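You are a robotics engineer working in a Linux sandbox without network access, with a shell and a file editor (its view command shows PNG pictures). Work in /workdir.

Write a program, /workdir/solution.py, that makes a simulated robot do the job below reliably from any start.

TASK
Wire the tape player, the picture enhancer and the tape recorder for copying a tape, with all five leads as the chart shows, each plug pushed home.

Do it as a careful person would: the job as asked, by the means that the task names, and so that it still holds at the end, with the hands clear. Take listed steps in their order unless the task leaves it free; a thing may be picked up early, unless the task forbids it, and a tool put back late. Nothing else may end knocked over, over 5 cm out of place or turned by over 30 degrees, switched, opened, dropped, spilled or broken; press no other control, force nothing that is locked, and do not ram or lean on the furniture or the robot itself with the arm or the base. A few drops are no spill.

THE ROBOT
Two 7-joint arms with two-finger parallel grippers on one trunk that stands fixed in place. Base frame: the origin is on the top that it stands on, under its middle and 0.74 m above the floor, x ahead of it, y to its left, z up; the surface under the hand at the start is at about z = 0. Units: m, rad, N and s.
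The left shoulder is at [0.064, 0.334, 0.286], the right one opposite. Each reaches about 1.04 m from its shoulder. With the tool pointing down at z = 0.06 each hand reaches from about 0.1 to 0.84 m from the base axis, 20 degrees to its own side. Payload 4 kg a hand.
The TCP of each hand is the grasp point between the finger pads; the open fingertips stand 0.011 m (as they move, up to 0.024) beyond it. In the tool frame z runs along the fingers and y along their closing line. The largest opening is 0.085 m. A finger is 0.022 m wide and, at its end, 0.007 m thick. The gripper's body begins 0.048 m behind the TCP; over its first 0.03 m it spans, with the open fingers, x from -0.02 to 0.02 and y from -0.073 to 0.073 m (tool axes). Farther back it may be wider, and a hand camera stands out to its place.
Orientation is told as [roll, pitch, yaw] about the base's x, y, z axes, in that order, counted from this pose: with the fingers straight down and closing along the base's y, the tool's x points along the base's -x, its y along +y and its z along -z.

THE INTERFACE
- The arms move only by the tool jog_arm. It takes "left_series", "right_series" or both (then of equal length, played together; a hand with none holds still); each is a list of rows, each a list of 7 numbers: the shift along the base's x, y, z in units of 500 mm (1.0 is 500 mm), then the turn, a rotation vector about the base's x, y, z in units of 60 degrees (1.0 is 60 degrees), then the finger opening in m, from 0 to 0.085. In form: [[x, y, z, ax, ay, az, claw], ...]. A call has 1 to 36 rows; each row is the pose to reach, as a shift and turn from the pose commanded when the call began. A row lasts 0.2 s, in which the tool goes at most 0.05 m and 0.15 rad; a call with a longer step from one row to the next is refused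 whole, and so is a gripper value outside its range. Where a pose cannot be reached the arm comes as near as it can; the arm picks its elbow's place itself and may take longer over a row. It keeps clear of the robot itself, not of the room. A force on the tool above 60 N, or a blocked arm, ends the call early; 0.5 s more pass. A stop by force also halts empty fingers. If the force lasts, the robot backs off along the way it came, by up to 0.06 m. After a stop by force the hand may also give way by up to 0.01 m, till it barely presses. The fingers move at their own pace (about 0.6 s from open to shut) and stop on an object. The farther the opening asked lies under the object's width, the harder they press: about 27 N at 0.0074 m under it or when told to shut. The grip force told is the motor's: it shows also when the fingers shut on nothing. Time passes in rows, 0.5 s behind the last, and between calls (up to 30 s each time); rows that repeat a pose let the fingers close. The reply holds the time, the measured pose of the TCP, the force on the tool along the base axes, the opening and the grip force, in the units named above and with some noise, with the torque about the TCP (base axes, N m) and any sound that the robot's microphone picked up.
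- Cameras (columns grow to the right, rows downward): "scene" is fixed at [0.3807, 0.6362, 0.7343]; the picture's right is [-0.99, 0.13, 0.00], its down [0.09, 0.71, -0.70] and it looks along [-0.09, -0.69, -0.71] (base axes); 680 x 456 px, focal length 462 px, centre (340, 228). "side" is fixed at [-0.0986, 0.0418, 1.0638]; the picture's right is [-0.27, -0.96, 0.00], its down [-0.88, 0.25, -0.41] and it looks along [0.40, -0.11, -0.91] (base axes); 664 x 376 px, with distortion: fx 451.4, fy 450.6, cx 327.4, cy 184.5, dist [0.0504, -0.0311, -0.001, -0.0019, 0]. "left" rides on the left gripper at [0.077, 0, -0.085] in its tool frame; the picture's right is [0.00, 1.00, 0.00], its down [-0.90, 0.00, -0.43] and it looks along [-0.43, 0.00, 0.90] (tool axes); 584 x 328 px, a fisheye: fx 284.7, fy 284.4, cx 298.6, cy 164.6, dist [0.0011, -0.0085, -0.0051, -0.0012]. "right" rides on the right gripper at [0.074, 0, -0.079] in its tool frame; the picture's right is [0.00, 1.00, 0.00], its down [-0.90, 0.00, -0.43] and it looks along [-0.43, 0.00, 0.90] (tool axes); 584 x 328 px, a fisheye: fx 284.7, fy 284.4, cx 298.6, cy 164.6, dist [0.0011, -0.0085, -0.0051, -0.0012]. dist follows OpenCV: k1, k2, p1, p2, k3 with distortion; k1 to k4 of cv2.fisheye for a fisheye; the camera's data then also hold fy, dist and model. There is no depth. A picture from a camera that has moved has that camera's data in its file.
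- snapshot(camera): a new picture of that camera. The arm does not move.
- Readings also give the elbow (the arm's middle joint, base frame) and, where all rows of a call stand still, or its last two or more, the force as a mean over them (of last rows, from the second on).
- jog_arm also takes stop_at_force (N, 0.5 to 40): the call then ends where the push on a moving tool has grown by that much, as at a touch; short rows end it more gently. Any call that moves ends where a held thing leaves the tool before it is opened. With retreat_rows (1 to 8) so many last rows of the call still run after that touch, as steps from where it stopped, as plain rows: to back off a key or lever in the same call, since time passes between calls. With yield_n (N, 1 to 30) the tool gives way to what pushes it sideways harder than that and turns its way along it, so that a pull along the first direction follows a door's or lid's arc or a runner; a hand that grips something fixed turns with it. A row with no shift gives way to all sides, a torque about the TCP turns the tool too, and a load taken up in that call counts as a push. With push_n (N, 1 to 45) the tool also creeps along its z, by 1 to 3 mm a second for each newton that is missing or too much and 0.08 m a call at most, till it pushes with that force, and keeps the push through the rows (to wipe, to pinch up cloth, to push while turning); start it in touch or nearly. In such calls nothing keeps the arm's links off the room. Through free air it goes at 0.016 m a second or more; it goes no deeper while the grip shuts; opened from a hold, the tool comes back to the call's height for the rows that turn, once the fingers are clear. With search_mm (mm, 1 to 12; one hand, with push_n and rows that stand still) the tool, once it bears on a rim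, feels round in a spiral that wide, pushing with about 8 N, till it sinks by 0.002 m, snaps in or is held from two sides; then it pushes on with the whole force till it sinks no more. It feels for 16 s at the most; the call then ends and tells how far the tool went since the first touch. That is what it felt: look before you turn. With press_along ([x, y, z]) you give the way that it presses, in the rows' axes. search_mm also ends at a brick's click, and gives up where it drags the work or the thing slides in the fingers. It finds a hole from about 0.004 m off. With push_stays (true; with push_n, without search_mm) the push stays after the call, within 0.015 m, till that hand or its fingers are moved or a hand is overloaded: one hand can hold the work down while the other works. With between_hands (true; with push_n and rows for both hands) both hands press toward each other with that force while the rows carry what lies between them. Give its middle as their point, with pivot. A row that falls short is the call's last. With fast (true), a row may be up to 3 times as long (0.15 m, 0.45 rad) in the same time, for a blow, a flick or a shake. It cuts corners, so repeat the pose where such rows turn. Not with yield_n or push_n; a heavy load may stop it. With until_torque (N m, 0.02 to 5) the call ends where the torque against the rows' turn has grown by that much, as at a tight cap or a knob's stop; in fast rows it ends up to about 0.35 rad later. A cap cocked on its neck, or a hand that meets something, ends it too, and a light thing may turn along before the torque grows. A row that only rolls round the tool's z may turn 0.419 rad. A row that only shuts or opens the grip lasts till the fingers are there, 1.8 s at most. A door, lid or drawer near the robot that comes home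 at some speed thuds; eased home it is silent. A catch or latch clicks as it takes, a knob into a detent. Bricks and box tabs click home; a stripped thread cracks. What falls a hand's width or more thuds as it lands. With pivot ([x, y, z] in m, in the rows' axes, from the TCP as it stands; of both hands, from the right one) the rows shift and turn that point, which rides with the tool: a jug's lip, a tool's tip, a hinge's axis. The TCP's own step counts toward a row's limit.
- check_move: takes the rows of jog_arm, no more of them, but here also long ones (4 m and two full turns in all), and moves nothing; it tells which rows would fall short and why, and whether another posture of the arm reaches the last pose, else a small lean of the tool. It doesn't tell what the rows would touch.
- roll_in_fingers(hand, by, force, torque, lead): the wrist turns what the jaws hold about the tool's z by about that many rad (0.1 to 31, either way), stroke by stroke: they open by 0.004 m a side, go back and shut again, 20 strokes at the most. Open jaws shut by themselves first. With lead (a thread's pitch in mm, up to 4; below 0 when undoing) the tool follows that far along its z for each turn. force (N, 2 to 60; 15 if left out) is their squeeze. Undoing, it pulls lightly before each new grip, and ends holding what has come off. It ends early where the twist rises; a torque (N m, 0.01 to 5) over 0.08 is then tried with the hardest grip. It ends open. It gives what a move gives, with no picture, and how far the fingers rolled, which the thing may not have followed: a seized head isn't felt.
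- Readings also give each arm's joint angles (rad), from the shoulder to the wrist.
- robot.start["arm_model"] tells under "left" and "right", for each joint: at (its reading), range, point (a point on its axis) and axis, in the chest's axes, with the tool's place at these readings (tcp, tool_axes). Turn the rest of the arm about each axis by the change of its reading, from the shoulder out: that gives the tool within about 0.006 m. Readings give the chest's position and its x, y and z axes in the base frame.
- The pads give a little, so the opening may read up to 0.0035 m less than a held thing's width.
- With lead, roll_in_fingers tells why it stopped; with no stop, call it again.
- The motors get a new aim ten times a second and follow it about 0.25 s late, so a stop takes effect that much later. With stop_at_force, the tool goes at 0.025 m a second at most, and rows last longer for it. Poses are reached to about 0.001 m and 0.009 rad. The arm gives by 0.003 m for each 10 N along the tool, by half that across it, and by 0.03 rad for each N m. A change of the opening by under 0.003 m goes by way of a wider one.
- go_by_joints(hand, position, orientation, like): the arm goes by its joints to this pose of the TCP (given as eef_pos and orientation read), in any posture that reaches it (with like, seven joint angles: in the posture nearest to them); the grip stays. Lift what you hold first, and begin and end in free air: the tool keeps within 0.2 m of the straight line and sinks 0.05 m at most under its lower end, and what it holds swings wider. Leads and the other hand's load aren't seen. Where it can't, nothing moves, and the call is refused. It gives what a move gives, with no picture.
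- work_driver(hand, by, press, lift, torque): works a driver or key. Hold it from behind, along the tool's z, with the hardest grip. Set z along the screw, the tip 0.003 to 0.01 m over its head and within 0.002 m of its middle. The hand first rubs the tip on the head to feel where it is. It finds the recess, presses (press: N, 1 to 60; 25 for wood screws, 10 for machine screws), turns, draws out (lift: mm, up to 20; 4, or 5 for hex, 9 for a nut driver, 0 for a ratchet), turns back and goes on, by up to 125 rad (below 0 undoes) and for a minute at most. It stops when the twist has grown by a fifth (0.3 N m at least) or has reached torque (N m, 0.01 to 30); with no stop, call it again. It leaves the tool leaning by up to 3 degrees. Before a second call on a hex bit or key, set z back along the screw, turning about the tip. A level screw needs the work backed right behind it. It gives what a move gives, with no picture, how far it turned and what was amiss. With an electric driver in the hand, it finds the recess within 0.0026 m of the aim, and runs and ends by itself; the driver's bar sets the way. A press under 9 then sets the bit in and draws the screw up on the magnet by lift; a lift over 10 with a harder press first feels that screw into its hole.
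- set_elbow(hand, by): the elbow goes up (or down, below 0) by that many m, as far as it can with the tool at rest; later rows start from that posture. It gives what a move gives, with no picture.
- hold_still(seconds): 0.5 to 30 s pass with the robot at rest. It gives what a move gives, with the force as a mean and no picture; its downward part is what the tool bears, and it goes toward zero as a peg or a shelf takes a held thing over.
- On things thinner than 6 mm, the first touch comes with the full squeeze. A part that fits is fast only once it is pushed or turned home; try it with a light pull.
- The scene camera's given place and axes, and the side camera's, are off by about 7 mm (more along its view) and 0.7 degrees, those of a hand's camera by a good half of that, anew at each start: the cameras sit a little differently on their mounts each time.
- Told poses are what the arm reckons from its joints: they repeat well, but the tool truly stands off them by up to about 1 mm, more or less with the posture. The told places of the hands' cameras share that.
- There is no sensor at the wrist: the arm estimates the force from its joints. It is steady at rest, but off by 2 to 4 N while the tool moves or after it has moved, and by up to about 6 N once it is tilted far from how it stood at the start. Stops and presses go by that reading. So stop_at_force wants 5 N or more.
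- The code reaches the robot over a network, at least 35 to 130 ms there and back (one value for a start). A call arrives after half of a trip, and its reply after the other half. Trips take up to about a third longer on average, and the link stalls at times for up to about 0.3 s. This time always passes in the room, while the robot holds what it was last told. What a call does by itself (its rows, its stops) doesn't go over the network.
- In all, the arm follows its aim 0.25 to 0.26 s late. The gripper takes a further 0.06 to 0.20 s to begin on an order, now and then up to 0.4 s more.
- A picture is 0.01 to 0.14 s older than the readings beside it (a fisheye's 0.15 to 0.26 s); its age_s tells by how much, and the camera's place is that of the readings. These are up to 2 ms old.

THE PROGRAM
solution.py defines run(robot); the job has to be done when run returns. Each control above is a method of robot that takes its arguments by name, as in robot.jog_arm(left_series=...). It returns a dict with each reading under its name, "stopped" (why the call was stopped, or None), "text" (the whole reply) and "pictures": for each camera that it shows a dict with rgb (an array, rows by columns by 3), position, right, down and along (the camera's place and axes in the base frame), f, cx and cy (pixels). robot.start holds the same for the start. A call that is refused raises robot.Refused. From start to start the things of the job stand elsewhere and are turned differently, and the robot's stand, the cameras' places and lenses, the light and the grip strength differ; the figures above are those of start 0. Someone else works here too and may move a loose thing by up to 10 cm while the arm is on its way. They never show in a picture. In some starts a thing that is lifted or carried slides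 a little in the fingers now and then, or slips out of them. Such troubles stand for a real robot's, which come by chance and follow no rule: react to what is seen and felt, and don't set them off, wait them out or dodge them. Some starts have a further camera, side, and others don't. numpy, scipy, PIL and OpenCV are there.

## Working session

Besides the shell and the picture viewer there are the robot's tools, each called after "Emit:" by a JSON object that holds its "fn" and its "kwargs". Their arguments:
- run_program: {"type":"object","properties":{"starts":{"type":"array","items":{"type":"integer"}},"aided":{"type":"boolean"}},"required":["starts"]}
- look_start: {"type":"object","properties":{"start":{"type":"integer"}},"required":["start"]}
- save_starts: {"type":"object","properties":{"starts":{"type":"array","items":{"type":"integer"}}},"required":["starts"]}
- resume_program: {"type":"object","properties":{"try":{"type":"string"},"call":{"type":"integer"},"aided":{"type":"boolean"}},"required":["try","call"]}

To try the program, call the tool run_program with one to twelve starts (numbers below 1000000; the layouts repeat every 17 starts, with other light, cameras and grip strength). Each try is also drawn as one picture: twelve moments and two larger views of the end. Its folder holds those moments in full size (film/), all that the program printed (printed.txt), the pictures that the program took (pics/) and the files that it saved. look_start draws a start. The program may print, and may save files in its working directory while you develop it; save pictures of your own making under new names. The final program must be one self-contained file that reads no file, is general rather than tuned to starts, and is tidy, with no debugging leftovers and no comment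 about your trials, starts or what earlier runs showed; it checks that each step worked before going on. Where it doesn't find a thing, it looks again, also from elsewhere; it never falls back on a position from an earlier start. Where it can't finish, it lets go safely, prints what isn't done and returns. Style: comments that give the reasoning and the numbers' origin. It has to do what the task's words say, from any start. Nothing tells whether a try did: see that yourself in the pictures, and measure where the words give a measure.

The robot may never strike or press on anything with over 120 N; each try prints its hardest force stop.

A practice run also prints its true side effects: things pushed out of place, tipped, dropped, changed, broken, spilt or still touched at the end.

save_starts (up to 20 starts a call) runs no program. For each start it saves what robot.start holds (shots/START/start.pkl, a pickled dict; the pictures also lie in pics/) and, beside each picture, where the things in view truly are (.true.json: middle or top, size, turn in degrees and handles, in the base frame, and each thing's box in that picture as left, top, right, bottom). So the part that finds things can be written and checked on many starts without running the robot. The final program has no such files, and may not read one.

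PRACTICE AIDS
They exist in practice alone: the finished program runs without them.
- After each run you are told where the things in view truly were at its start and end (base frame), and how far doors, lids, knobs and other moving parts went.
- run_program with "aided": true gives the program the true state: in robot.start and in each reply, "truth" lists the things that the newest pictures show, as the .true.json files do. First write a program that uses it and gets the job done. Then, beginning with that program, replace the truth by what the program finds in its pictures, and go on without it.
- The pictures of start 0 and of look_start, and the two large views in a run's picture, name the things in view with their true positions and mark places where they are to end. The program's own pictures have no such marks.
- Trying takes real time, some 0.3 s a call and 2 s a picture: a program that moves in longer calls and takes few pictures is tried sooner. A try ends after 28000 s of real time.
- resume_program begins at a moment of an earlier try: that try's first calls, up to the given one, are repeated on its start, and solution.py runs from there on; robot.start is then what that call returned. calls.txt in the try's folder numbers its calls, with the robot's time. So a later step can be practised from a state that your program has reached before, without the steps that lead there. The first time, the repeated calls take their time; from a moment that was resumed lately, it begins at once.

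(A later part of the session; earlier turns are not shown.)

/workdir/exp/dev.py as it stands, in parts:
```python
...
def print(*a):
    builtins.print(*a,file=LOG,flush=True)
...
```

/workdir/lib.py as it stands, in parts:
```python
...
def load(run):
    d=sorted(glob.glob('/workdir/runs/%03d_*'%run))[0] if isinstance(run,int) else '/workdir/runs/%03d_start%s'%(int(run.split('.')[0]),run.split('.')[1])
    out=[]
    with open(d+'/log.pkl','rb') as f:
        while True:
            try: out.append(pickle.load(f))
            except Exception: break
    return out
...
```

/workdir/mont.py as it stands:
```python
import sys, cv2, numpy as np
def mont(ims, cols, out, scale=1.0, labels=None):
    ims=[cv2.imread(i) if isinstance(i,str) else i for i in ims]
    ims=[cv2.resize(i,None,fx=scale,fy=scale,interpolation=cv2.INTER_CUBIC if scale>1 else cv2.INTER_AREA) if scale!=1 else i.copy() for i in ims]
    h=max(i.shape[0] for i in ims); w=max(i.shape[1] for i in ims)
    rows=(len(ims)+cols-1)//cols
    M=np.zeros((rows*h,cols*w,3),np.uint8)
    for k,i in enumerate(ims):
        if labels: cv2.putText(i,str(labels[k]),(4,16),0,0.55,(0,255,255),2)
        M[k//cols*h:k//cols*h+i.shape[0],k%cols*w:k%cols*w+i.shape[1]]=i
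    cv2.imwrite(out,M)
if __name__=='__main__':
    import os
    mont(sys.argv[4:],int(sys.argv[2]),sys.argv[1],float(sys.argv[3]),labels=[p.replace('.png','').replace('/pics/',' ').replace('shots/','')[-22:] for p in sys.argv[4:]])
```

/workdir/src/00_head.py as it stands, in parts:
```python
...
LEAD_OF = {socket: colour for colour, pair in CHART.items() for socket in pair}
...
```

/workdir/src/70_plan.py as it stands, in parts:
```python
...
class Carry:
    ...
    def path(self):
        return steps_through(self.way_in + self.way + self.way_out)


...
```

View /workdir/tmp/a.png

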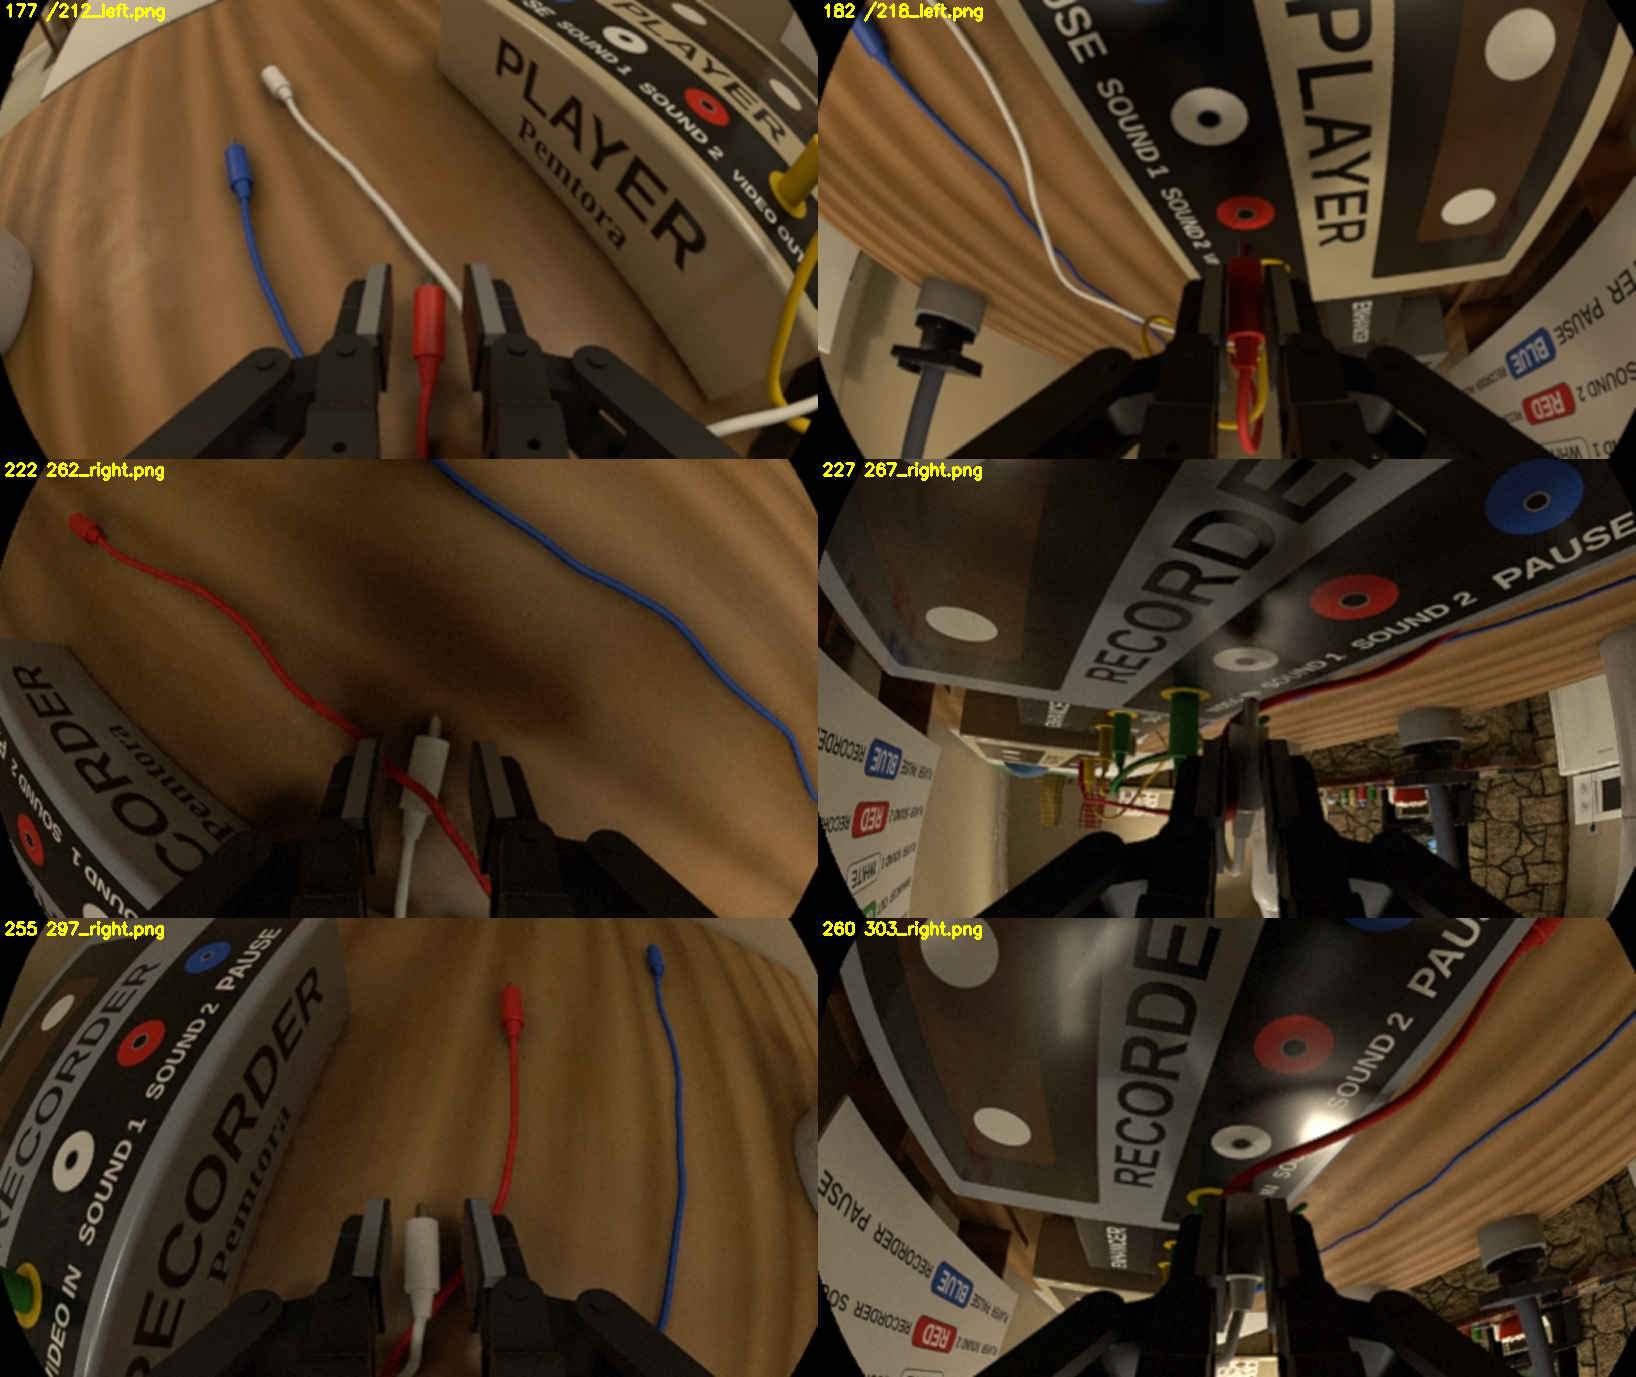

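```bash
cd /workdir && export OMP_NUM_THREADS=1 OPENBLAS_NUM_THREADS=1; cat > t32.py <<'E'
from lib import *
import glob,re,os,collections
# for each seating: was a search needed, and what height followed
rows=[]
for R in sys.argv[1:]:
  for d in sorted(glob.glob('runs/%03d_*'%int(R))):
    run=R+'.'+d.split('start')[1]
    if not os.path.exists(d+'/log.pkl'): continue
    L=load(run); seated=set(); ev=[]; live={}; tprev=0
    for name,n,kw,r in L[1:]:
        if name=='note' or name=='check_move': continue
        if name=='jog_arm' and kw.get('press_along'):
            h='left' if 'left_series' in kw else 'right'
            ev.append((n,kw['push_n'],round(r['time']-tprev,1),r[h+'_finger_gap'],np.array(r[h+'_eef_pos']),np.round(r[h+'_wrist_force'])))
        if name!='snapshot': tprev=r['time']
        if name=='snapshot':
            new=set(r['seated'])-seated; seated=set(r['seated'])
            for s in new:
                if ev: live[s]=dict(run=run,s=s,ev=ev,pos=ev[-1][4],z=[]); rows.append(live[s])
            if not new and ev and ev[-1][1]==18:
                for s,l in live.items():
                    for e in ev:
                        if abs(l['pos'][1]-e[4][1])<0.02: l['z'].append('P%d'%e[0])
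            ev=[]
            for t in r.get('truth',[]):
                for s,l in live.items():
                    if t['name']==LEAD_OF[s]+' plug' and abs(t['centre'][1]-l['ev'][0][4][1])<0.02 and t['tilt']<12:
                        home=0.087 if LEAD_OF[s]=='blue' else 0.074 if s[0]=='enhancer' else 0.089
                        v=round((t['centre'][2]-home)*1000)
                        if not l['z'] or l['z'][-1]!=v: l['z'].append(v)
pickle.dump(rows,open('tmp/rows.pkl','wb'))
C=collections.Counter()
for l in rows:
    srch=any(e[1]==16 for e in l['ev']); z=[v for v in l['z'] if not isinstance(v,str)]
    C[srch,max(z,default=None)]+=1
    if srch or max(z,default=0)>=2: print(l['run'],l['s'],[(e[0],e[1],e[2],e[3]) for e in l['ev']],l['z'])
print(C)
E
python3 t32.py 50 48 41 39 38 37 36 | cut -c1-220
```

```text
50.515 ('recorder', 'SOUND 1') [(219, 16, 16.1, 0.0129), (220, 18, 1.4, 0.0129)] [1]
48.204 ('player', 'SOUND 1') [(500, 16, 2.4, 0.0129), (501, 18, 1.4, 0.0129)] [0]
48.206 ('enhancer', 'OUT') [(234, 16, 3.6, 0.0127), (235, 18, 1.4, 0.0127)] [0]
48.208 ('enhancer', 'OUT') [(120, 16, 6.9, 0.0128), (121, 18, 1.4, 0.0128)] [1]
48.208 ('recorder', 'SOUND 1') [(167, 16, 4.5, 0.0128), (168, 18, 1.4, 0.0128)] [0]
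48.210 ('player', 'SOUND 1') [(213, 16, 4.9, 0.0127), (214, 18, 1.4, 0.0127)] [0]
48.211 ('enhancer', 'IN') [(85, 16, 16.8, 0.0128), (86, 18, 1.4, 0.0128)] [0]
48.217 ('enhancer', 'IN') [(142, 16, 9.5, 0.0127), (143, 18, 1.3, 0.0127)] [1]
48.217 ('player', 'SOUND 1') [(306, 16, 4.9, 0.0127), (307, 18, 1.4, 0.0127)] [0]
48.217 ('recorder', 'SOUND 2') [(329, 16, 5.3, 0.0127), (330, 18, 1.4, 0.0127)] [0, 1]
48.354 ('enhancer', 'IN') [(59, 16, 1.7, 0.013), (60, 18, 1.3, 0.013)] [0]
48.354 ('recorder', 'SOUND 2') [(236, 16, 5.0, 0.013), (237, 18, 1.4, 0.013)] [0]
48.354 ('player', 'PAUSE') [(302, 16, 2.2, 0.013), (303, 18, 1.4, 0.013)] [0]
48.354 ('recorder', 'PAUSE') [(334, 16, 15.8, 0.013), (335, 18, 1.3, 0.013)] [0]
48.367 ('enhancer', 'OUT') [(147, 16, 6.3, 0.0128), (148, 18, 1.4, 0.0128)] [0]
48.372 ('enhancer', 'IN') [(82, 16, 5.0, 0.0129), (83, 18, 1.3, 0.0129)] [1]
48.372 ('recorder', 'PAUSE') [(355, 16, 12.6, 0.0129), (356, 18, 1.3, 0.0129)] [0]
48.375 ('player', 'VIDEO OUT') [(32, 16, 3.3, 0.0128), (33, 18, 1.4, 0.0128)] [0]
48.402 ('player', 'VIDEO OUT') [(34, 16, 2.2, 0.0127), (35, 18, 1.4, 0.0127)] [0]
48.402 ('recorder', 'SOUND 2') [(200, 16, 3.8, 0.0127), (201, 18, 1.4, 0.0127)] [0]
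39.120 ('player', 'VIDEO OUT') [(32, 18, 1.4, 0.0127)] [1, 20]
39.121 ('player', 'VIDEO OUT') [(112, 18, 1.3, 0.0129)] [1, 4, 0]
39.121 ('enhancer', 'IN') [(159, 18, 1.3, 0.0129)] [3, 0]
39.122 ('enhancer', 'OUT') [(248, 16, 5.6, 0.0129), (249, 18, 1.4, 0.0129)] [1]
39.124 ('player', 'VIDEO OUT') [(69, 16, 7.8, 0.0127), (70, 18, 1.3, 0.0127)] [1]
39.124 ('player', 'SOUND 2') [(227, 16, 6.0, 0.0127), (228, 18, 1.4, 0.0127)] []
39.124 ('player', 'SOUND 1') [(255, 16, 5.6, 0.0127), (256, 18, 1.3, 0.0127)] [0]
39.125 ('player', 'SOUND 1') [(186, 16, 5.9, 0.0127), (187, 18, 1.4, 0.0127)] [1]
39.127 ('enhancer', 'IN') [(100, 16, 15.6, 0.0128), (101, 18, 1.4, 0.0128)] [0]
39.127 ('enhancer', 'OUT') [(166, 16, 8.5, 0.0128), (167, 18, 1.5, 0.0128)] [1]
39.127 ('recorder', 'SOUND 1') [(212, 16, 4.3, 0.0128), (213, 18, 1.5, 0.0128)] [0]
39.132 ('player', 'SOUND 2') [(231, 16, 2.4, 0.0129), (232, 18, 1.3, 0.0129)] [0]
39.132 ('recorder', 'SOUND 2') [(331, 16, 2.2, 0.0129), (332, 18, 1.4, 0.0129)] [1]
39.132 ('recorder', 'PAUSE') [(376, 16, 14.9, 0.0129), (377, 18, 1.4, 0.0129)] [0]
39.134 ('enhancer', 'OUT') [(187, 16, 16.7, 0.0127), (188, 18, 1.3, 0.0127)] [1]
39.134 ('recorder', 'SOUND 2') [(388, 16, 4.2, 0.0127), (389, 18, 1.4, 0.0127)] [0]
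37.30 ('enhancer', 'OUT') [(201, 16, 2.4, 0.0127), (202, 18, 1.4, 0.0127)] [0]
37.30 ('recorder', 'SOUND 1') [(266, 16, 9.1, 0.0127), (267, 18, 1.4, 0.0127)] []
37.53 ('enhancer', 'IN') [(118, 16, 5.7, 0.0127), (119, 18, 1.4, 0.0127)] [1]
37.53 ('recorder', 'VIDEO IN') [(141, 16, 3.5, 0.0127), (142, 18, 1.4, 0.0127)] [0]
37.53 ('recorder', 'SOUND 1') [(204, 16, 6.6, 0.0127), (205, 18, 1.4, 0.0127)] [1]
37.53 ('player', 'PAUSE') [(374, 16, 2.5, 0.0127), (375, 18, 1.4, 0.0127)] [0]
37.54 ('enhancer', 'OUT') [(330, 16, 15.0, 0.0128), (331, 18, 1.4, 0.0128)] [0]
37.55 ('recorder', 'VIDEO IN') [(119, 18, 1.4, 0.0129)] [0, 1, 20]
37.55 ('enhancer', 'OUT') [(156, 16, 5.6, 0.0129), (157, 18, 1.3, 0.0129)] [0]
37.55 ('recorder', 'SOUND 1') [(203, 18, 1.3, 0.0129)] [0, 1, 2]
37.55 ('player', 'PAUSE') [(349, 16, 8.1, 0.0129), (350, 18, 1.3, 0.0129)] [0]
37.60 ('enhancer', 'IN') [(78, 16, 7.2, 0.0129), (79, 18, 1.4, 0.0129)] [1]
37.61 ('enhancer', 'IN') [(77, 16, 2.4, 0.0128), (78, 18, 1.3, 0.0128)] [1]
37.61 ('recorder', 'PAUSE') [(285, 16, 4.0, 0.0128), (286, 18, 1.4, 0.0128)] [0]
37.63 ('enhancer', 'IN') [(54, 16, 3.9, 0.0128), (55, 18, 1.4, 0.0128)] [1]
37.63 ('recorder', 'SOUND 2') [(226, 16, 3.5, 0.0128), (227, 18, 1.3, 0.0128)] [0]
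37.65 ('player', 'SOUND 1') [(207, 16, 5.0, 0.0129), (208, 18, 1.4, 0.0129)] [0]
37.66 ('recorder', 'SOUND 2') [(365, 16, 7.1, 0.0128), (366, 18, 1.4, 0.0128)] [0]
Counter({(False, 0): 301, (True, 0): 31, (False, 1): 17, (True, 1): 16, (False, 20): 2, (True, None): 2, (False, 4): 1, (False, 3): 1, (False, 2): 1})
```

```bash
cd /workdir && cat src/70_plan.py; grep -n "class Ground" -A48 src/50_leads.py
```

```text
# ---------------------------------------------------------------------------------------------
# Planning a carry
# ---------------------------------------------------------------------------------------------
# A plug lies flat and has to go in upright. So the fingers shut across it with the hand leaning
# back over the cable; a quarter turn forward then stands it on its pin, with the hand still
# above the device. What is held has a frame: x along the lead toward the pin, z toward the hand.
# Choices are ranked by costs, scaled so that 1 is a marked drawback.

GRIP_STATION = 0.0195     # behind the barrel's face; the pads then clear the device by 4 mm
HOVER = 0.012             # of the pin's tip over the device
LEAST_CLEARANCE = 0.003   # 1 mm each for the errors of the arm, the camera and the hand's shape
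SEATING_LEANS = (58, 50, 42, 32, 22, 12)   # degrees; any more, and the wrist is on the table
ANY_LEANS = (0, -25, 25, -50, 50)


def hold(lean, depth, reverse=False):
    """The tool's pose in the frame of what it holds. It leans toward the cable by `lean`, and
    the pads' lowest corner reaches `depth` past the lead's axis. The camera is on the pin's
    side unless `reverse`."""
    sin, cos, width = np.sin(abs(lean)), np.cos(lean), 2 * PAD_HALF
    # The pads touch the lead from `first` to `last`, counted from that corner.
    first = -depth * sin / cos
    if depth < width * sin:
        last = depth * cos / sin
    else:
        last = width * cos + (depth - width * sin) * sin / cos
    way = 1 if lean >= 0 else -1
    x, z = np.array([cos, 0, way * sin]), np.array([way * sin, 0, -cos])
    tcp = np.array([-way * (first + last) / 2, 0, -depth]) + way * PAD_HALF * x - PAD_END * z
    return aligned(tcp, -x if reverse else x, z)


@dataclass(eq=False)
class Grasp:
    frame: np.ndarray     # of the lead, once the shutting fingers have turned it straight
    hold: np.ndarray
    station: float        # how far along the lead from the barrel's face
    gap: float            # of the fingers as they come down
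    kind: tuple           # grasps of a kind are alike for the arm
    cost: float

    @property
    def tool(self):
        return self.frame @ self.hold

    @property
    def width(self):
        return 2 * (BARREL_RADIUS if self.station < BARREL_LENGTH else CABLE_RADIUS)

    @property
    def rest_height(self):
        """How far above a lying plug's axis this hold ends, with the fingertips just clear."""
        corners = outward(self.hold, [(PAD_HALF, 0, PAD_END), (-PAD_HALF, 0, PAD_END)])
        return max(0, -corners[:, 2].min() - BARREL_RADIUS) + 0.001


@dataclass(eq=False)
class Carry:
    grasp: Grasp
    end: np.ndarray       # the frame that the lead is brought to
    cost: float
    way_in: list = None   # the tool's poses: aloft, just over the lead, and at it
    way: list = None      # ... from the lift to just over the end
    way_out: list = None  # ... and from the end back aloft
    hand: str = None
    posture: np.ndarray = None

    @property
    def path(self):
        return steps_through(self.way_in + self.way + self.way_out)


class Planner:
    """Finds the ways in which one plug, as just seen, can be carried. Pressing and shoving need
    no plug; the cable is then a point far under the table."""

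    def __init__(self, body, plug=None, cable=-EZ[None], ground=None, whim=0.0):
        self.body, self.room = body, body.room
        self.plug, self.cable, self.ground = plug, cable, ground
        self.whim = whim   # a random part of the costs, so that a failure is not just repeated

    # Where to take hold

    def grasps(self, stations, leans, skews, reversals):
        """The grasps that have room, the best of each kind. Skewed ones fit in nearer to a
        device; the flat pads turn the light plug straight as they shut."""
        found, rolls = [], np.radians(np.arange(-150, 181, 30))
        for (station, point, along), roll in itertools.product(stations, rolls):
            radius = BARREL_RADIUS if station <= PLUG_LENGTH else CABLE_RADIUS
            frame = aligned(point, along, EZ + 0.001 * EX) @ pose(0, turn(roll * EX))
            raised = self.room.work(point) - radius
            if roll and raised < 0.003:
                continue
            depths = {radius - 0.0004: 0}
            if raised > 0.001:   # the deeper the hold, the less an error of the height matters
                depths = {0.006: 0.3, 0.008: 0, 0.0095: -0.2}
            dangling = 8 * station + 0.6 * (station > PLUG_LENGTH)
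            for lean, skew, reverse, depth in itertools.product(
                    np.radians(leans), np.radians(skews), reversals, depths):
                found.append(Grasp(
                    frame @ pose(0, turn(skew * EZ)), hold(lean, depth, reverse), station,
                    gap=round(2 * radius + 0.010 + 2 * PAD_HALF * abs(np.sin(skew)), 3),
                    kind=(round(station / 0.05), roll, lean, skew, reverse),
                    cost=4 * skew ** 2 + depths[depth] + dangling))
        for sizes in {(g.gap, g.width) for g in found}:
            group = [g for g in found if (g.gap, g.width) == sizes]
            for grasp, cost in zip(group, self.crowding([g.tool for g in group], *sizes)):
                grasp.cost += cost + self.whim * self.body.random.random()
        best = {g.kind: g for g in sorted(found, key=lambda g: -g.cost) if np.isfinite(g.cost)}
        return sorted(best.values(), key=lambda g: g.cost)

    def crowding(self, tools, gap, width):
        """What it costs for things near by to shut from the gap to the width at these poses."""
        balls = hand_balls(gap)
        clear, arch = self.body.clearance(tools, balls)
        tips = np.concatenate([b[b[:, 2] > -0.005] for b in (balls, hand_balls(width))])
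        pinch = (self.ground.distance(carried(tools, tips[:, :3])) - tips[:, 3]).min(1)
        costs = (0.6 * ramp(clear, 0.005, LEAST_CLEARANCE)
                 + 25 * arch + 60 * self.push(tools, balls)
                 + 0.5 * ramp(pinch, 0.005, 0) + 4 * ramp(pinch, 0, -0.003))
        return np.where(clear > LEAST_CLEARANCE, costs, np.inf)

    def push(self, tools, balls):
        """How far hands at these poses would push the plug's own cable aside."""
        centres = carried(tools, balls[:, :3])
        distance = cKDTree(self.cable).query(centres, distance_upper_bound=0.05)[0]
        return np.maximum(balls[:, 3] + CABLE_RADIUS - distance, 0).max(1)

    def plug_stations(self, *stations):
        return [(station, self.plug.point(station), self.plug.axis) for station in stations]

    def cable_stations(self):
        """Places to take the cable. Where it is low the fingers go right down to the surface,
        since its height is known less well than that."""
        stations = []
        for i in range(2, len(self.cable) - 2, 2):
            point, along = self.cable[i].copy(), self.cable[i - 2] - self.cable[i + 2]
            if point[2] < self.room.support(point) + 0.012:
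                point[2], along[2] = self.room.support(point) + CABLE_RADIUS, 0
            stations.append((PLUG_LENGTH + i * CABLE_STEP, point, unit(along)))
        return stations

    # Into a socket

    def ends(self, socket, held):
        """The frames in which a plug that is held so can stand in the socket, and their costs."""
        room, foot, partner = self.room, self.room.socket(socket), PARTNER[socket]
        first = partner not in room.seated
        # The cable bends away from the hand. It should bend toward the lead's other socket,
        # and also toward the front while the other plug still lies there.
        best_side = heading(unit(foot - room.socket(partner)) - 0.5 * first * room.front(socket))
        sides = np.arange(0, 2 * np.pi, np.pi / 12)
        ends = np.array([aligned(foot + GRIP_STATION * EZ, -EZ, side) for side in level(sides)])
        clear, arch = self.body.clearance(ends @ held, hand_balls(READY_GAP))
        # From a hand that is low the camera doesn't see the ring.
        costs = (25 * arch + 0.3 * ramp(clear, 0.008, 0.004) + 0.7 * (0.85 - held[0, 2])
                 + (0.5 if first else 0.15) * wrap(sides - best_side) ** 2
                 + self.whim * self.body.random.random(len(sides)))
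        return ends[clear > 0.004], costs[clear > 0.004]

    def seating(self, socket, limit=3.5):
        """The best carry that ends in the socket, or None."""
        grasps = self.grasps(self.plug_stations(GRIP_STATION), SEATING_LEANS,
                             (0, -12, 12, -24, 24), (False,))
        carries = [Carry(grasp, end, grasp.cost + cost) for grasp in grasps[:30]
                   for end, cost in zip(*self.ends(socket, grasp.hold))
                   if grasp.cost + cost < limit + self.whim]
        # From the front, the plug passes no standing ones and keeps its mate off the devices.
        over = (PIN_LENGTH[self.plug.colour] + HOVER) * EZ
        before = (0.05 if PARTNER[socket] in self.room.seated else 0.09) * self.room.front(socket)
        return self.best(carries, lambda carry, arm: self.lift(carry, arm, over + before, over))

    def pressing(self, socket):
        """The best way to a hold on a plug that stands in the socket, or None."""
        carries = []
        for lean in np.radians((55, 35)):
            held = hold(lean, BARREL_RADIUS + 0.002)
            for side, (end, cost) in enumerate(zip(*self.ends(socket, held))):
                frame = shifted(end, 0.005 * EZ)   # a plug that is not home stands that high
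                grasp = Grasp(frame, held, GRIP_STATION, READY_GAP, (lean, side), 0)
                carries.append(Carry(grasp, end, cost, way=[]))
        return self.best(carries)

    # To a better place

    def shifting(self, socket):
        """The best carry to a place from which the plug can be seated, or None. For this the
        hand may lean any way, and take the cable where the plug is hemmed in."""
        grasps = self.grasps(self.plug_stations(0.013, 0.007, GRIP_STATION) + self.cable_stations(),
                             ANY_LEANS, (0, -25, 25, -38, 38), (False, True))[:80]

        def with_way(carry, arm):
            """A plug that hangs from the fingers lands first, and its cable is laid behind it."""
            hang = carry.grasp.station - BARREL_LENGTH / 2
            landing = (PLUG_LENGTH + hang) * EZ + 0.5 * hang * carry.end[:3, 0]
            return self.lift(carry, arm, landing, 0.02 * EZ)

        for centre, axis, pull in self.resting_places(socket) if grasps else []:
            laid = Plug(self.plug.colour, centre, axis)
            # Let go, a plug swings round by up to 20 degrees toward where its cable pulls.
            sprung = replace(laid, axis=unit(axis + 0.4 * unit(pull)))
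            if all(Planner(self.body, plug, plug.tail, self.ground).seating(socket, limit)
                   for plug, limit in ((laid, 2.0), (sprung, 2.6))):
                ends = [aligned(laid.point(g.station) + g.rest_height * EZ, axis, EZ)
                        for g in grasps]
                carry = self.best([Carry(g, end, g.cost) for g, end in zip(grasps, ends)], with_way)
                if carry:
                    return carry
        return None

    def resting_places(self, socket):
        """Free, flat places with room for the hand, that the cable can reach:
        (centre, axis, the way from the cable's far part to there)."""
        plug, room, ground, partner = self.plug, self.room, self.ground, PARTNER[socket]
        spots = ground.points[::9, ::9].reshape(-1, 3) + (BARREL_RADIUS - CABLE_RADIUS) * EZ
        spots = spots[(ground.freedom(spots) > 0.015) & (norm(spots - plug.centre) > 0.01)]
        centres, axes = np.repeat(spots, 16, 0), np.tile(compass(16), (len(spots), 1))
        on_table = centres[:, 2] < 0.02
        if partner in room.seated:
            # The arch takes up about 0.09 m of the cable, and the way down to the table more.
            anchor = room.socket(partner)
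            reach = CABLE_LENGTH[plug.colour] - np.where(on_table, 0.125, 0.09)
        else:
            anchor, reach = self.cable[-1] + 0.1 * unit(self.cable[-1] - plug.centre), 1.0
        pull = flat(centres - 0.025 * axes - anchor)
        free = np.min([ground.freedom(centres + on * axes) for on in (0.012, -0.005, -0.02)], 0)
        columns = np.min([norm(centres - foot) for foot in room.columns], 0)
        costs = (4 * norm(centres - plug.centre) + 0.3 * (1 - axes @ plug.axis)
                 + 2 * (1 - (axes * unit(pull)).sum(1))     # it would spring round
                 + ramp(norm(pull), 0.14, 0.07)             # the cable would stand in a loop
                 + ramp(free, 0.032, 0.018) + 1.5 * ramp(columns, 0.24, 0.12)
                 + 2 * ramp(room.furniture(centres), 0.17, 0.06)
                 + (2.0 if plug.colour == "white" else 0.3) * ~on_table   # lost among the print
                 + 3 * on_table * ramp(room.chart[0] - centres[:, 0], 0.31, 0.26)   # round a corner
                 + self.whim * self.body.random.random(len(axes)))
        order = np.argsort(costs)
        order = order[((free > 0.016) & (norm(pull) < reach))[order]][:1200]
        if not len(order):
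            return
        frames = np.array([aligned(Plug(plug.colour, centres[i], axes[i]).point(GRIP_STATION),
                                   axes[i], EZ) for i in order])
        costs[order] += np.min([self.drawback(socket, frames, lean)
                                for lean in np.radians((55, 40, 25))], 0)
        for _ in range(8):   # the best, and then the best of those that differ from it
            best = order[costs[order].argmin()]
            yield centres[best], axes[best], pull[best]
            costs += 10 * (norm(centres - centres[best]) + 0.08 * norm(axes - axes[best]) < 0.06)

    def drawback(self, socket, frames, lean):
        """A quick estimate of what it costs to seat plugs that lie in these frames."""
        body, held = self.body, hold(lean, BARREL_RADIUS)
        ends, end_costs = self.ends(socket, held)
        # The plug may settle a little off, so the hand needs its room with some to spare.
        tools = frames @ hold(lean, -0.01)
        clear, arch = body.clearance(tools, hand_balls(READY_GAP + 0.02))
        reach = np.full(len(frames), 9.0)
        for hand, arm in body.arms.items() if len(ends) else []:
            index, q = arm.postures(ends @ held)
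            ending = end_costs[index[body.spare(hand, q, PARKED) > 0.005]].min(initial=9)
            wrists, span = arm.wrist(tools), arm.span(tools)
            free = np.minimum(norm(flat(wrists - body.arms[OTHER[hand]].points[0])) - 0.07,
                              self.room.furniture(wrists))
            cramped = ramp(span, 0.33, 0.28) + ramp(span, 0.66, 0.72) + ramp(free, 0.12, 0.07)
            reach = np.minimum(reach, ending + 3 * cramped)
        return 3 * ramp(clear, 0.018, 0) + 25 * arch + reach

    def swinging(self, socket):
        """The best carry that swings the cable of a seated plug, and with it the free one, out
        onto the open table; or None. It is let go in the air, once the free plug has landed."""
        room, foot, ways, carries = self.room, self.room.socket(socket), compass(24), []
        for grasp in self.grasps(self.cable_stations()[:10], ANY_LEANS, (0,), (False, True))[:40]:
            length = PLUG_LENGTH + len(self.cable) * CABLE_STEP - grasp.station
            rest = max(CABLE_LENGTH[self.plug.colour] - length, 0) + PLUG_LENGTH
            height = np.clip(0.5 * rest, 0.03, 0.1)
            # The bend over the seated plug takes up about 0.06 m.
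            square = (length - 0.06) ** 2 - (foot[2] + PLUG_LENGTH - height) ** 2
            places = flat(foot) + np.sqrt(np.clip(square, 0.07 ** 2, 0.22 ** 2)) * ways
            landings = places + 0.05 * ways
            free = np.min([room.furniture(landings) - 0.06]
                          + [norm(landings - column) - 0.12 for column in room.columns]
                          + [device.distance(landings) for device in room.devices.values()], 0)
            aside = np.abs(landings[:, 1] - room.chart[1])   # toward the table's ends
            costs = 4 * ramp(free, 0.12, 0.03) + 4 * ramp(aside, 0.25, 0.55)
            for i in np.flatnonzero(costs < 3):
                spin = wrap(heading(ways[i]) - heading(grasp.frame[:3, 3] - foot))
                axes = turn(spin * EZ) @ grasp.frame[:3, :3]
                tip = Rotation.align_vectors([unit(ways[i] - 0.7 * EZ)], [axes[:, 0]])[0]
                carries.append(Carry(grasp, pose(places[i] + height * EZ, tip.as_matrix() @ axes),
                                     grasp.cost + costs[i] + 0.4 * (abs(spin) + tip.magnitude())))
        return self.best(carries, lambda carry, arm: self.lift(carry, arm, 0.06 * EZ, 0.02 * EZ))

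    # Devices in the way

    def shoving(self, device, spot, push):
        """The best way to push a spot on the device's front with the shut fingertips, or None."""
        out, balls, carries = -device.frame[:3, 0], hand_balls(0.0), []
        others = [d for d in self.room.devices.values() if d.name != device.name]
        for kind in itertools.product(np.radians((0, -20, 20, -40, 40)), np.radians((45, 60, 72)),
                                      (False, True)):
            slant, lean, reverse = kind
            frame = aligned(spot, turn(slant * out) @ -EZ, out)
            grasp = Grasp(frame, hold(lean, -0.006, reverse), 0, 0.0, kind, abs(slant))
            pushed = shifted(frame @ hold(lean, 0, reverse), push)
            centres = outward(pushed, balls[:, :3])
            if all((other.distance(centres) > balls[:, 3] + 0.005).all() for other in others):
                arch = self.body.clearance([grasp.tool, pushed], balls)[1].max()
                carries.append(Carry(grasp, frame, grasp.cost + 25 * arch, way=[pushed]))
        return self.best(carries)

    def pinned(self):
        """The device that stands on the cable, and the cable's likely course under it as balls;
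        or None. The further on, the less sure that course is, and the less room it is given."""
        cable = np.r_[self.plug.point([0, 0.02]), self.cable]
        onward = unit(flat(cable[-1] - cable[-14:][0]))
        unseen = cable[-1] + np.outer(np.arange(0, 0.06, CABLE_STEP), onward)
        for point in np.r_[self.cable, unseen]:
            for device in self.room.devices.values():
                if point[2] < 0.015 and device.distance(point) < 0.004:
                    gone = np.arange(0, 0.25, 0.005)
                    return device, np.c_[point + np.outer(gone, onward), 0.016 - 0.1 * gone]
        return None

    # Ways there, and arms to go them

    def with_approach(self, carry):
        """The carry with its ways in and out; None if there is no room for them."""
        body, grasp, last = self.body, carry.grasp, carry.end @ carry.grasp.hold
        near = shifted(grasp.tool, 0.025 * grasp.frame[:3, 2])
        way_in = [body.aloft(near), near, grasp.tool]
        tools, balls = steps_through(way_in, 0.008), hand_balls(grasp.gap)
        if body.clearance(tools, balls)[0].min() < LEAST_CLEARANCE:
            return None
        # Drawn well back along their length, the fingers slip out of any loop of the cable.
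        for back in (0.08, 0.055, 0.03):
            off = shifted(last, 0.02 * carry.end[:3, 2] - back * last[:3, 2])
            way_out = [last, off, body.aloft(off)]
            clear = body.clearance(steps_through(way_out, 0.008), hand_balls(READY_GAP))[0].min()
            walls = self.room.furniture(outward(off, np.r_[HAND_HULL[:, :3], [WRIST]])).min()
            if clear > LEAST_CLEARANCE and (back < 0.04 or walls > 0.085):
                # The camera and the wrist would hook a cable that they came up under.
                hooks = HAND_HULL[2:6]
                under = hooks[:, 3] - self.room.canopy(carried([grasp.tool, last], hooks[:, :3]))
                cost = 20 * self.push(tools, balls).max() + 8 * under.max(1).clip(0).sum()
                return replace(carry, way_in=way_in, way_out=way_out, cost=carry.cost + cost)
        return None

    def lift(self, carry, arm, *stops):
        """The carry with its lowest clear way through the air; None if there is no room for one.
        `stops` are the last two places that it passes, counted from its end."""
        grasp = carry.grasp
        start, axes, arrival = grasp.frame[:3, 3], grasp.frame[:3, :3], carry.end[:3, 3] + stops[0]
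        # The lead is tipped the short way and turned about the upright, both at once.
        whole = Rotation.from_matrix(carry.end[:3, :3] @ axes.T)
        spin = wrap(2 * np.arctan2(*whole.as_quat()[2:])) * EZ
        tip = rotvec(turn(-spin) @ whole.as_matrix())
        ahead = np.array([min(grasp.station, GRIP_STATION) + a for a in (0.006, -0.007, -0.02)])
        held = np.c_[inward(grasp.hold, np.outer(ahead, EX)), [0.006] * 3]
        balls = np.r_[hand_balls(grasp.width), held]
        least = max(start[2] + 0.025, arrival[2] - 0.02)
        for height in np.unique(np.maximum(least, [0, 0.10, 0.125, 0.16, 0.19])):
            a, b = np.r_[start[:2], height], np.r_[arrival[:2], max(height, arrival[2])]
            frames = [pose(a + s * (b - a), turn(s * spin) @ turn(s * tip) @ axes)
                      for s in np.linspace(0, 1, 7)]
            way = [frame @ grasp.hold for frame in frames + [shifted(carry.end, stops[1])]]
            if arm.span(way).min() < 0.295:
                continue
            clear, arch = self.body.clearance(steps_through(way, 0.012, 0.08), balls)
            if clear.min() > 0.008:
                cost = 10 * arch.max() + 5 * max(height - 0.125, 0)
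                return replace(carry, way=way, cost=carry.cost + cost)
        return None

    def best(self, carries, with_way=lambda carry, arm: carry):
        """Of the carries that an arm can make from end to end in one posture, the best. They are
        worked out in batches, the cheapest first, until no later one can win."""
        body, postures, made = self.body, {}, []
        carries = sorted(carries, key=lambda carry: carry.cost)
        approached = functools.cache(self.with_approach)

        def poses(carry):
            """Its first and last pose, each under a key that like poses share."""
            last = carry.end @ carry.grasp.hold
            return {carry.grasp.kind: shifted(carry.grasp.tool, 0.05 * EZ),
                    tuple(np.round(25 * last[:3]).ravel()): last}

        for first in range(0, len(carries), 16):
            batch = carries[first:first + 16]
            if any(carry.cost < batch[0].cost + 0.4 for carry in made):
                break
            for hand, arm in body.arms.items():
                new = {key: tool for carry in batch for key, tool in poses(carry).items()
                       if (hand, key) not in postures}
                if new:
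                    index, q = arm.postures(list(new.values()))
                    fits = body.spare(hand, q, PARKED) > -0.005
                    postures |= {(hand, key): q[fits & (index == i)] for i, key in enumerate(new)}
                reached = [approached(carry) for carry in batch
                           if all(len(postures[hand, key]) for key in poses(carry))]
                laid_out = [with_way(carry, arm) for carry in reached if carry]
                made += self.rehearsed(hand, [(carry, q) for carry in laid_out if carry
                                              for q in postures[hand, carry.grasp.kind]])
        return min(made, key=lambda carry: carry.cost, default=None)

    def rehearsed(self, hand, tries):
        """Of these (carry, rough posture), the carries that the arm has room for."""
        if not tries:
            return []
        body, (carries, q) = self.body, zip(*tries)
        q, _ = body.arms[hand].follow(np.array(q), np.array([c.way_in[0] for c in carries]), 4)
        paths = {carry: carry.path for carry in set(carries)}
        spares = body.rehearse(hand, q, [paths[carry] for carry in carries], PARKED)
        costs = 0.08 * norm((q - body.joints(hand)) * JOINT_WEIGHT) + 0.8 * ramp(spares, 0.025, 0)
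        return [replace(carries[i], cost=carries[i].cost + costs[i], hand=hand, posture=q[i])
                for i in np.flatnonzero(spares > 0)
                if not any(h == hand and norm(failed - q[i]) < 0.6 for h, failed in body.shunned)]
199:class Ground:
200-    """What else lies on the table and on the devices round a plug."""
201-
202-    CELL = 0.0015
203-
204-    def __init__(self, views, plug, room):
205-        self.points = surface(room, plug.centre - 0.27, plug.centre + 0.27, self.CELL, CABLE_RADIUS)
206-        on_table = self.points[..., 2] < 0.01
207-        taken, known = np.ones_like(on_table), np.zeros_like(on_table)
208-        for view in views:
209-            pixels = view.project(self.points)
210-            shown = (sample(view.free, pixels) > 0.5) & ~room.hides(view.eye, self.points)
211-            # At a lead's edges its colour and the table's mix into those of other leads.
212-            apart = cv2.dilate(view.maps[plug.colour], np.ones((5, 5))) < 0.6
213-            tops = {colour: sample(like * (apart | (like > 0.7)), pixels)
214-                    for colour, like in view.maps.items()}
215-            # Glare is white too, but wider than a plug; so is the print on the devices.
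216-            narrow = cv2.morphologyEx(tops["white"], cv2.MORPH_TOPHAT, np.ones((13, 13)))
217-            tops["white"] = on_table * narrow
218-            del tops[plug.colour]
219-            taken &= (np.maximum.reduce(list(tops.values())) > 0.4) | ~shown
220-            known |= shown
221-        sockets = np.any([norm(self.points - room.socket(socket)) < RING_RADIUS + 0.002
222-                          for socket in LEAD_OF], 0)
223-        rims = on_table != ndimage.minimum_filter(on_table, 3)
224-        self.free = ndimage.distance_transform_edt(~(taken | sockets | rims)) * self.CELL
225-
226-        # The other leads as balls: what is wide is as high. One that lies across the plug
227-        # slopes down from its top.
228-        leads = taken & known & ~sockets
229-        radii = ndimage.distance_transform_edt(leads)[leads] * self.CELL - 0.0005
230-        radii = np.clip(radii, 0.0015, BARREL_RADIUS)
231-        centres = self.points[leads] + np.outer(np.maximum(radii - CABLE_RADIUS, 0), EZ)
232-        across = centres[segment_distance(flat(centres), *flat(plug.point([0.002, 0.03]))) < 0.003]
233-        if len(across) > 2:
234-            centres[:, 2] += np.maximum(0.013 - 0.3 * cKDTree(across).query(centres)[0], 0)
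235-        self.leads = np.r_[np.c_[centres, radii], [[0, 0, -1, 0]]]
236-        self.tree = cKDTree(self.leads[:, :3])
237-
238-    def distance(self, points):
239-        """Distance from the other leads."""
240-        distance, index = self.tree.query(points)
241-        return distance - self.leads[index, 3]
242-
243-    def freedom(self, points):
244-        """How far round each point the surface is flat, empty and seen to be so."""
245-        cells = (points[..., :2] - self.points[0, 0, :2]) / self.CELL
246-        return sample(self.free.astype(np.float32), cells[..., ::-1])
```

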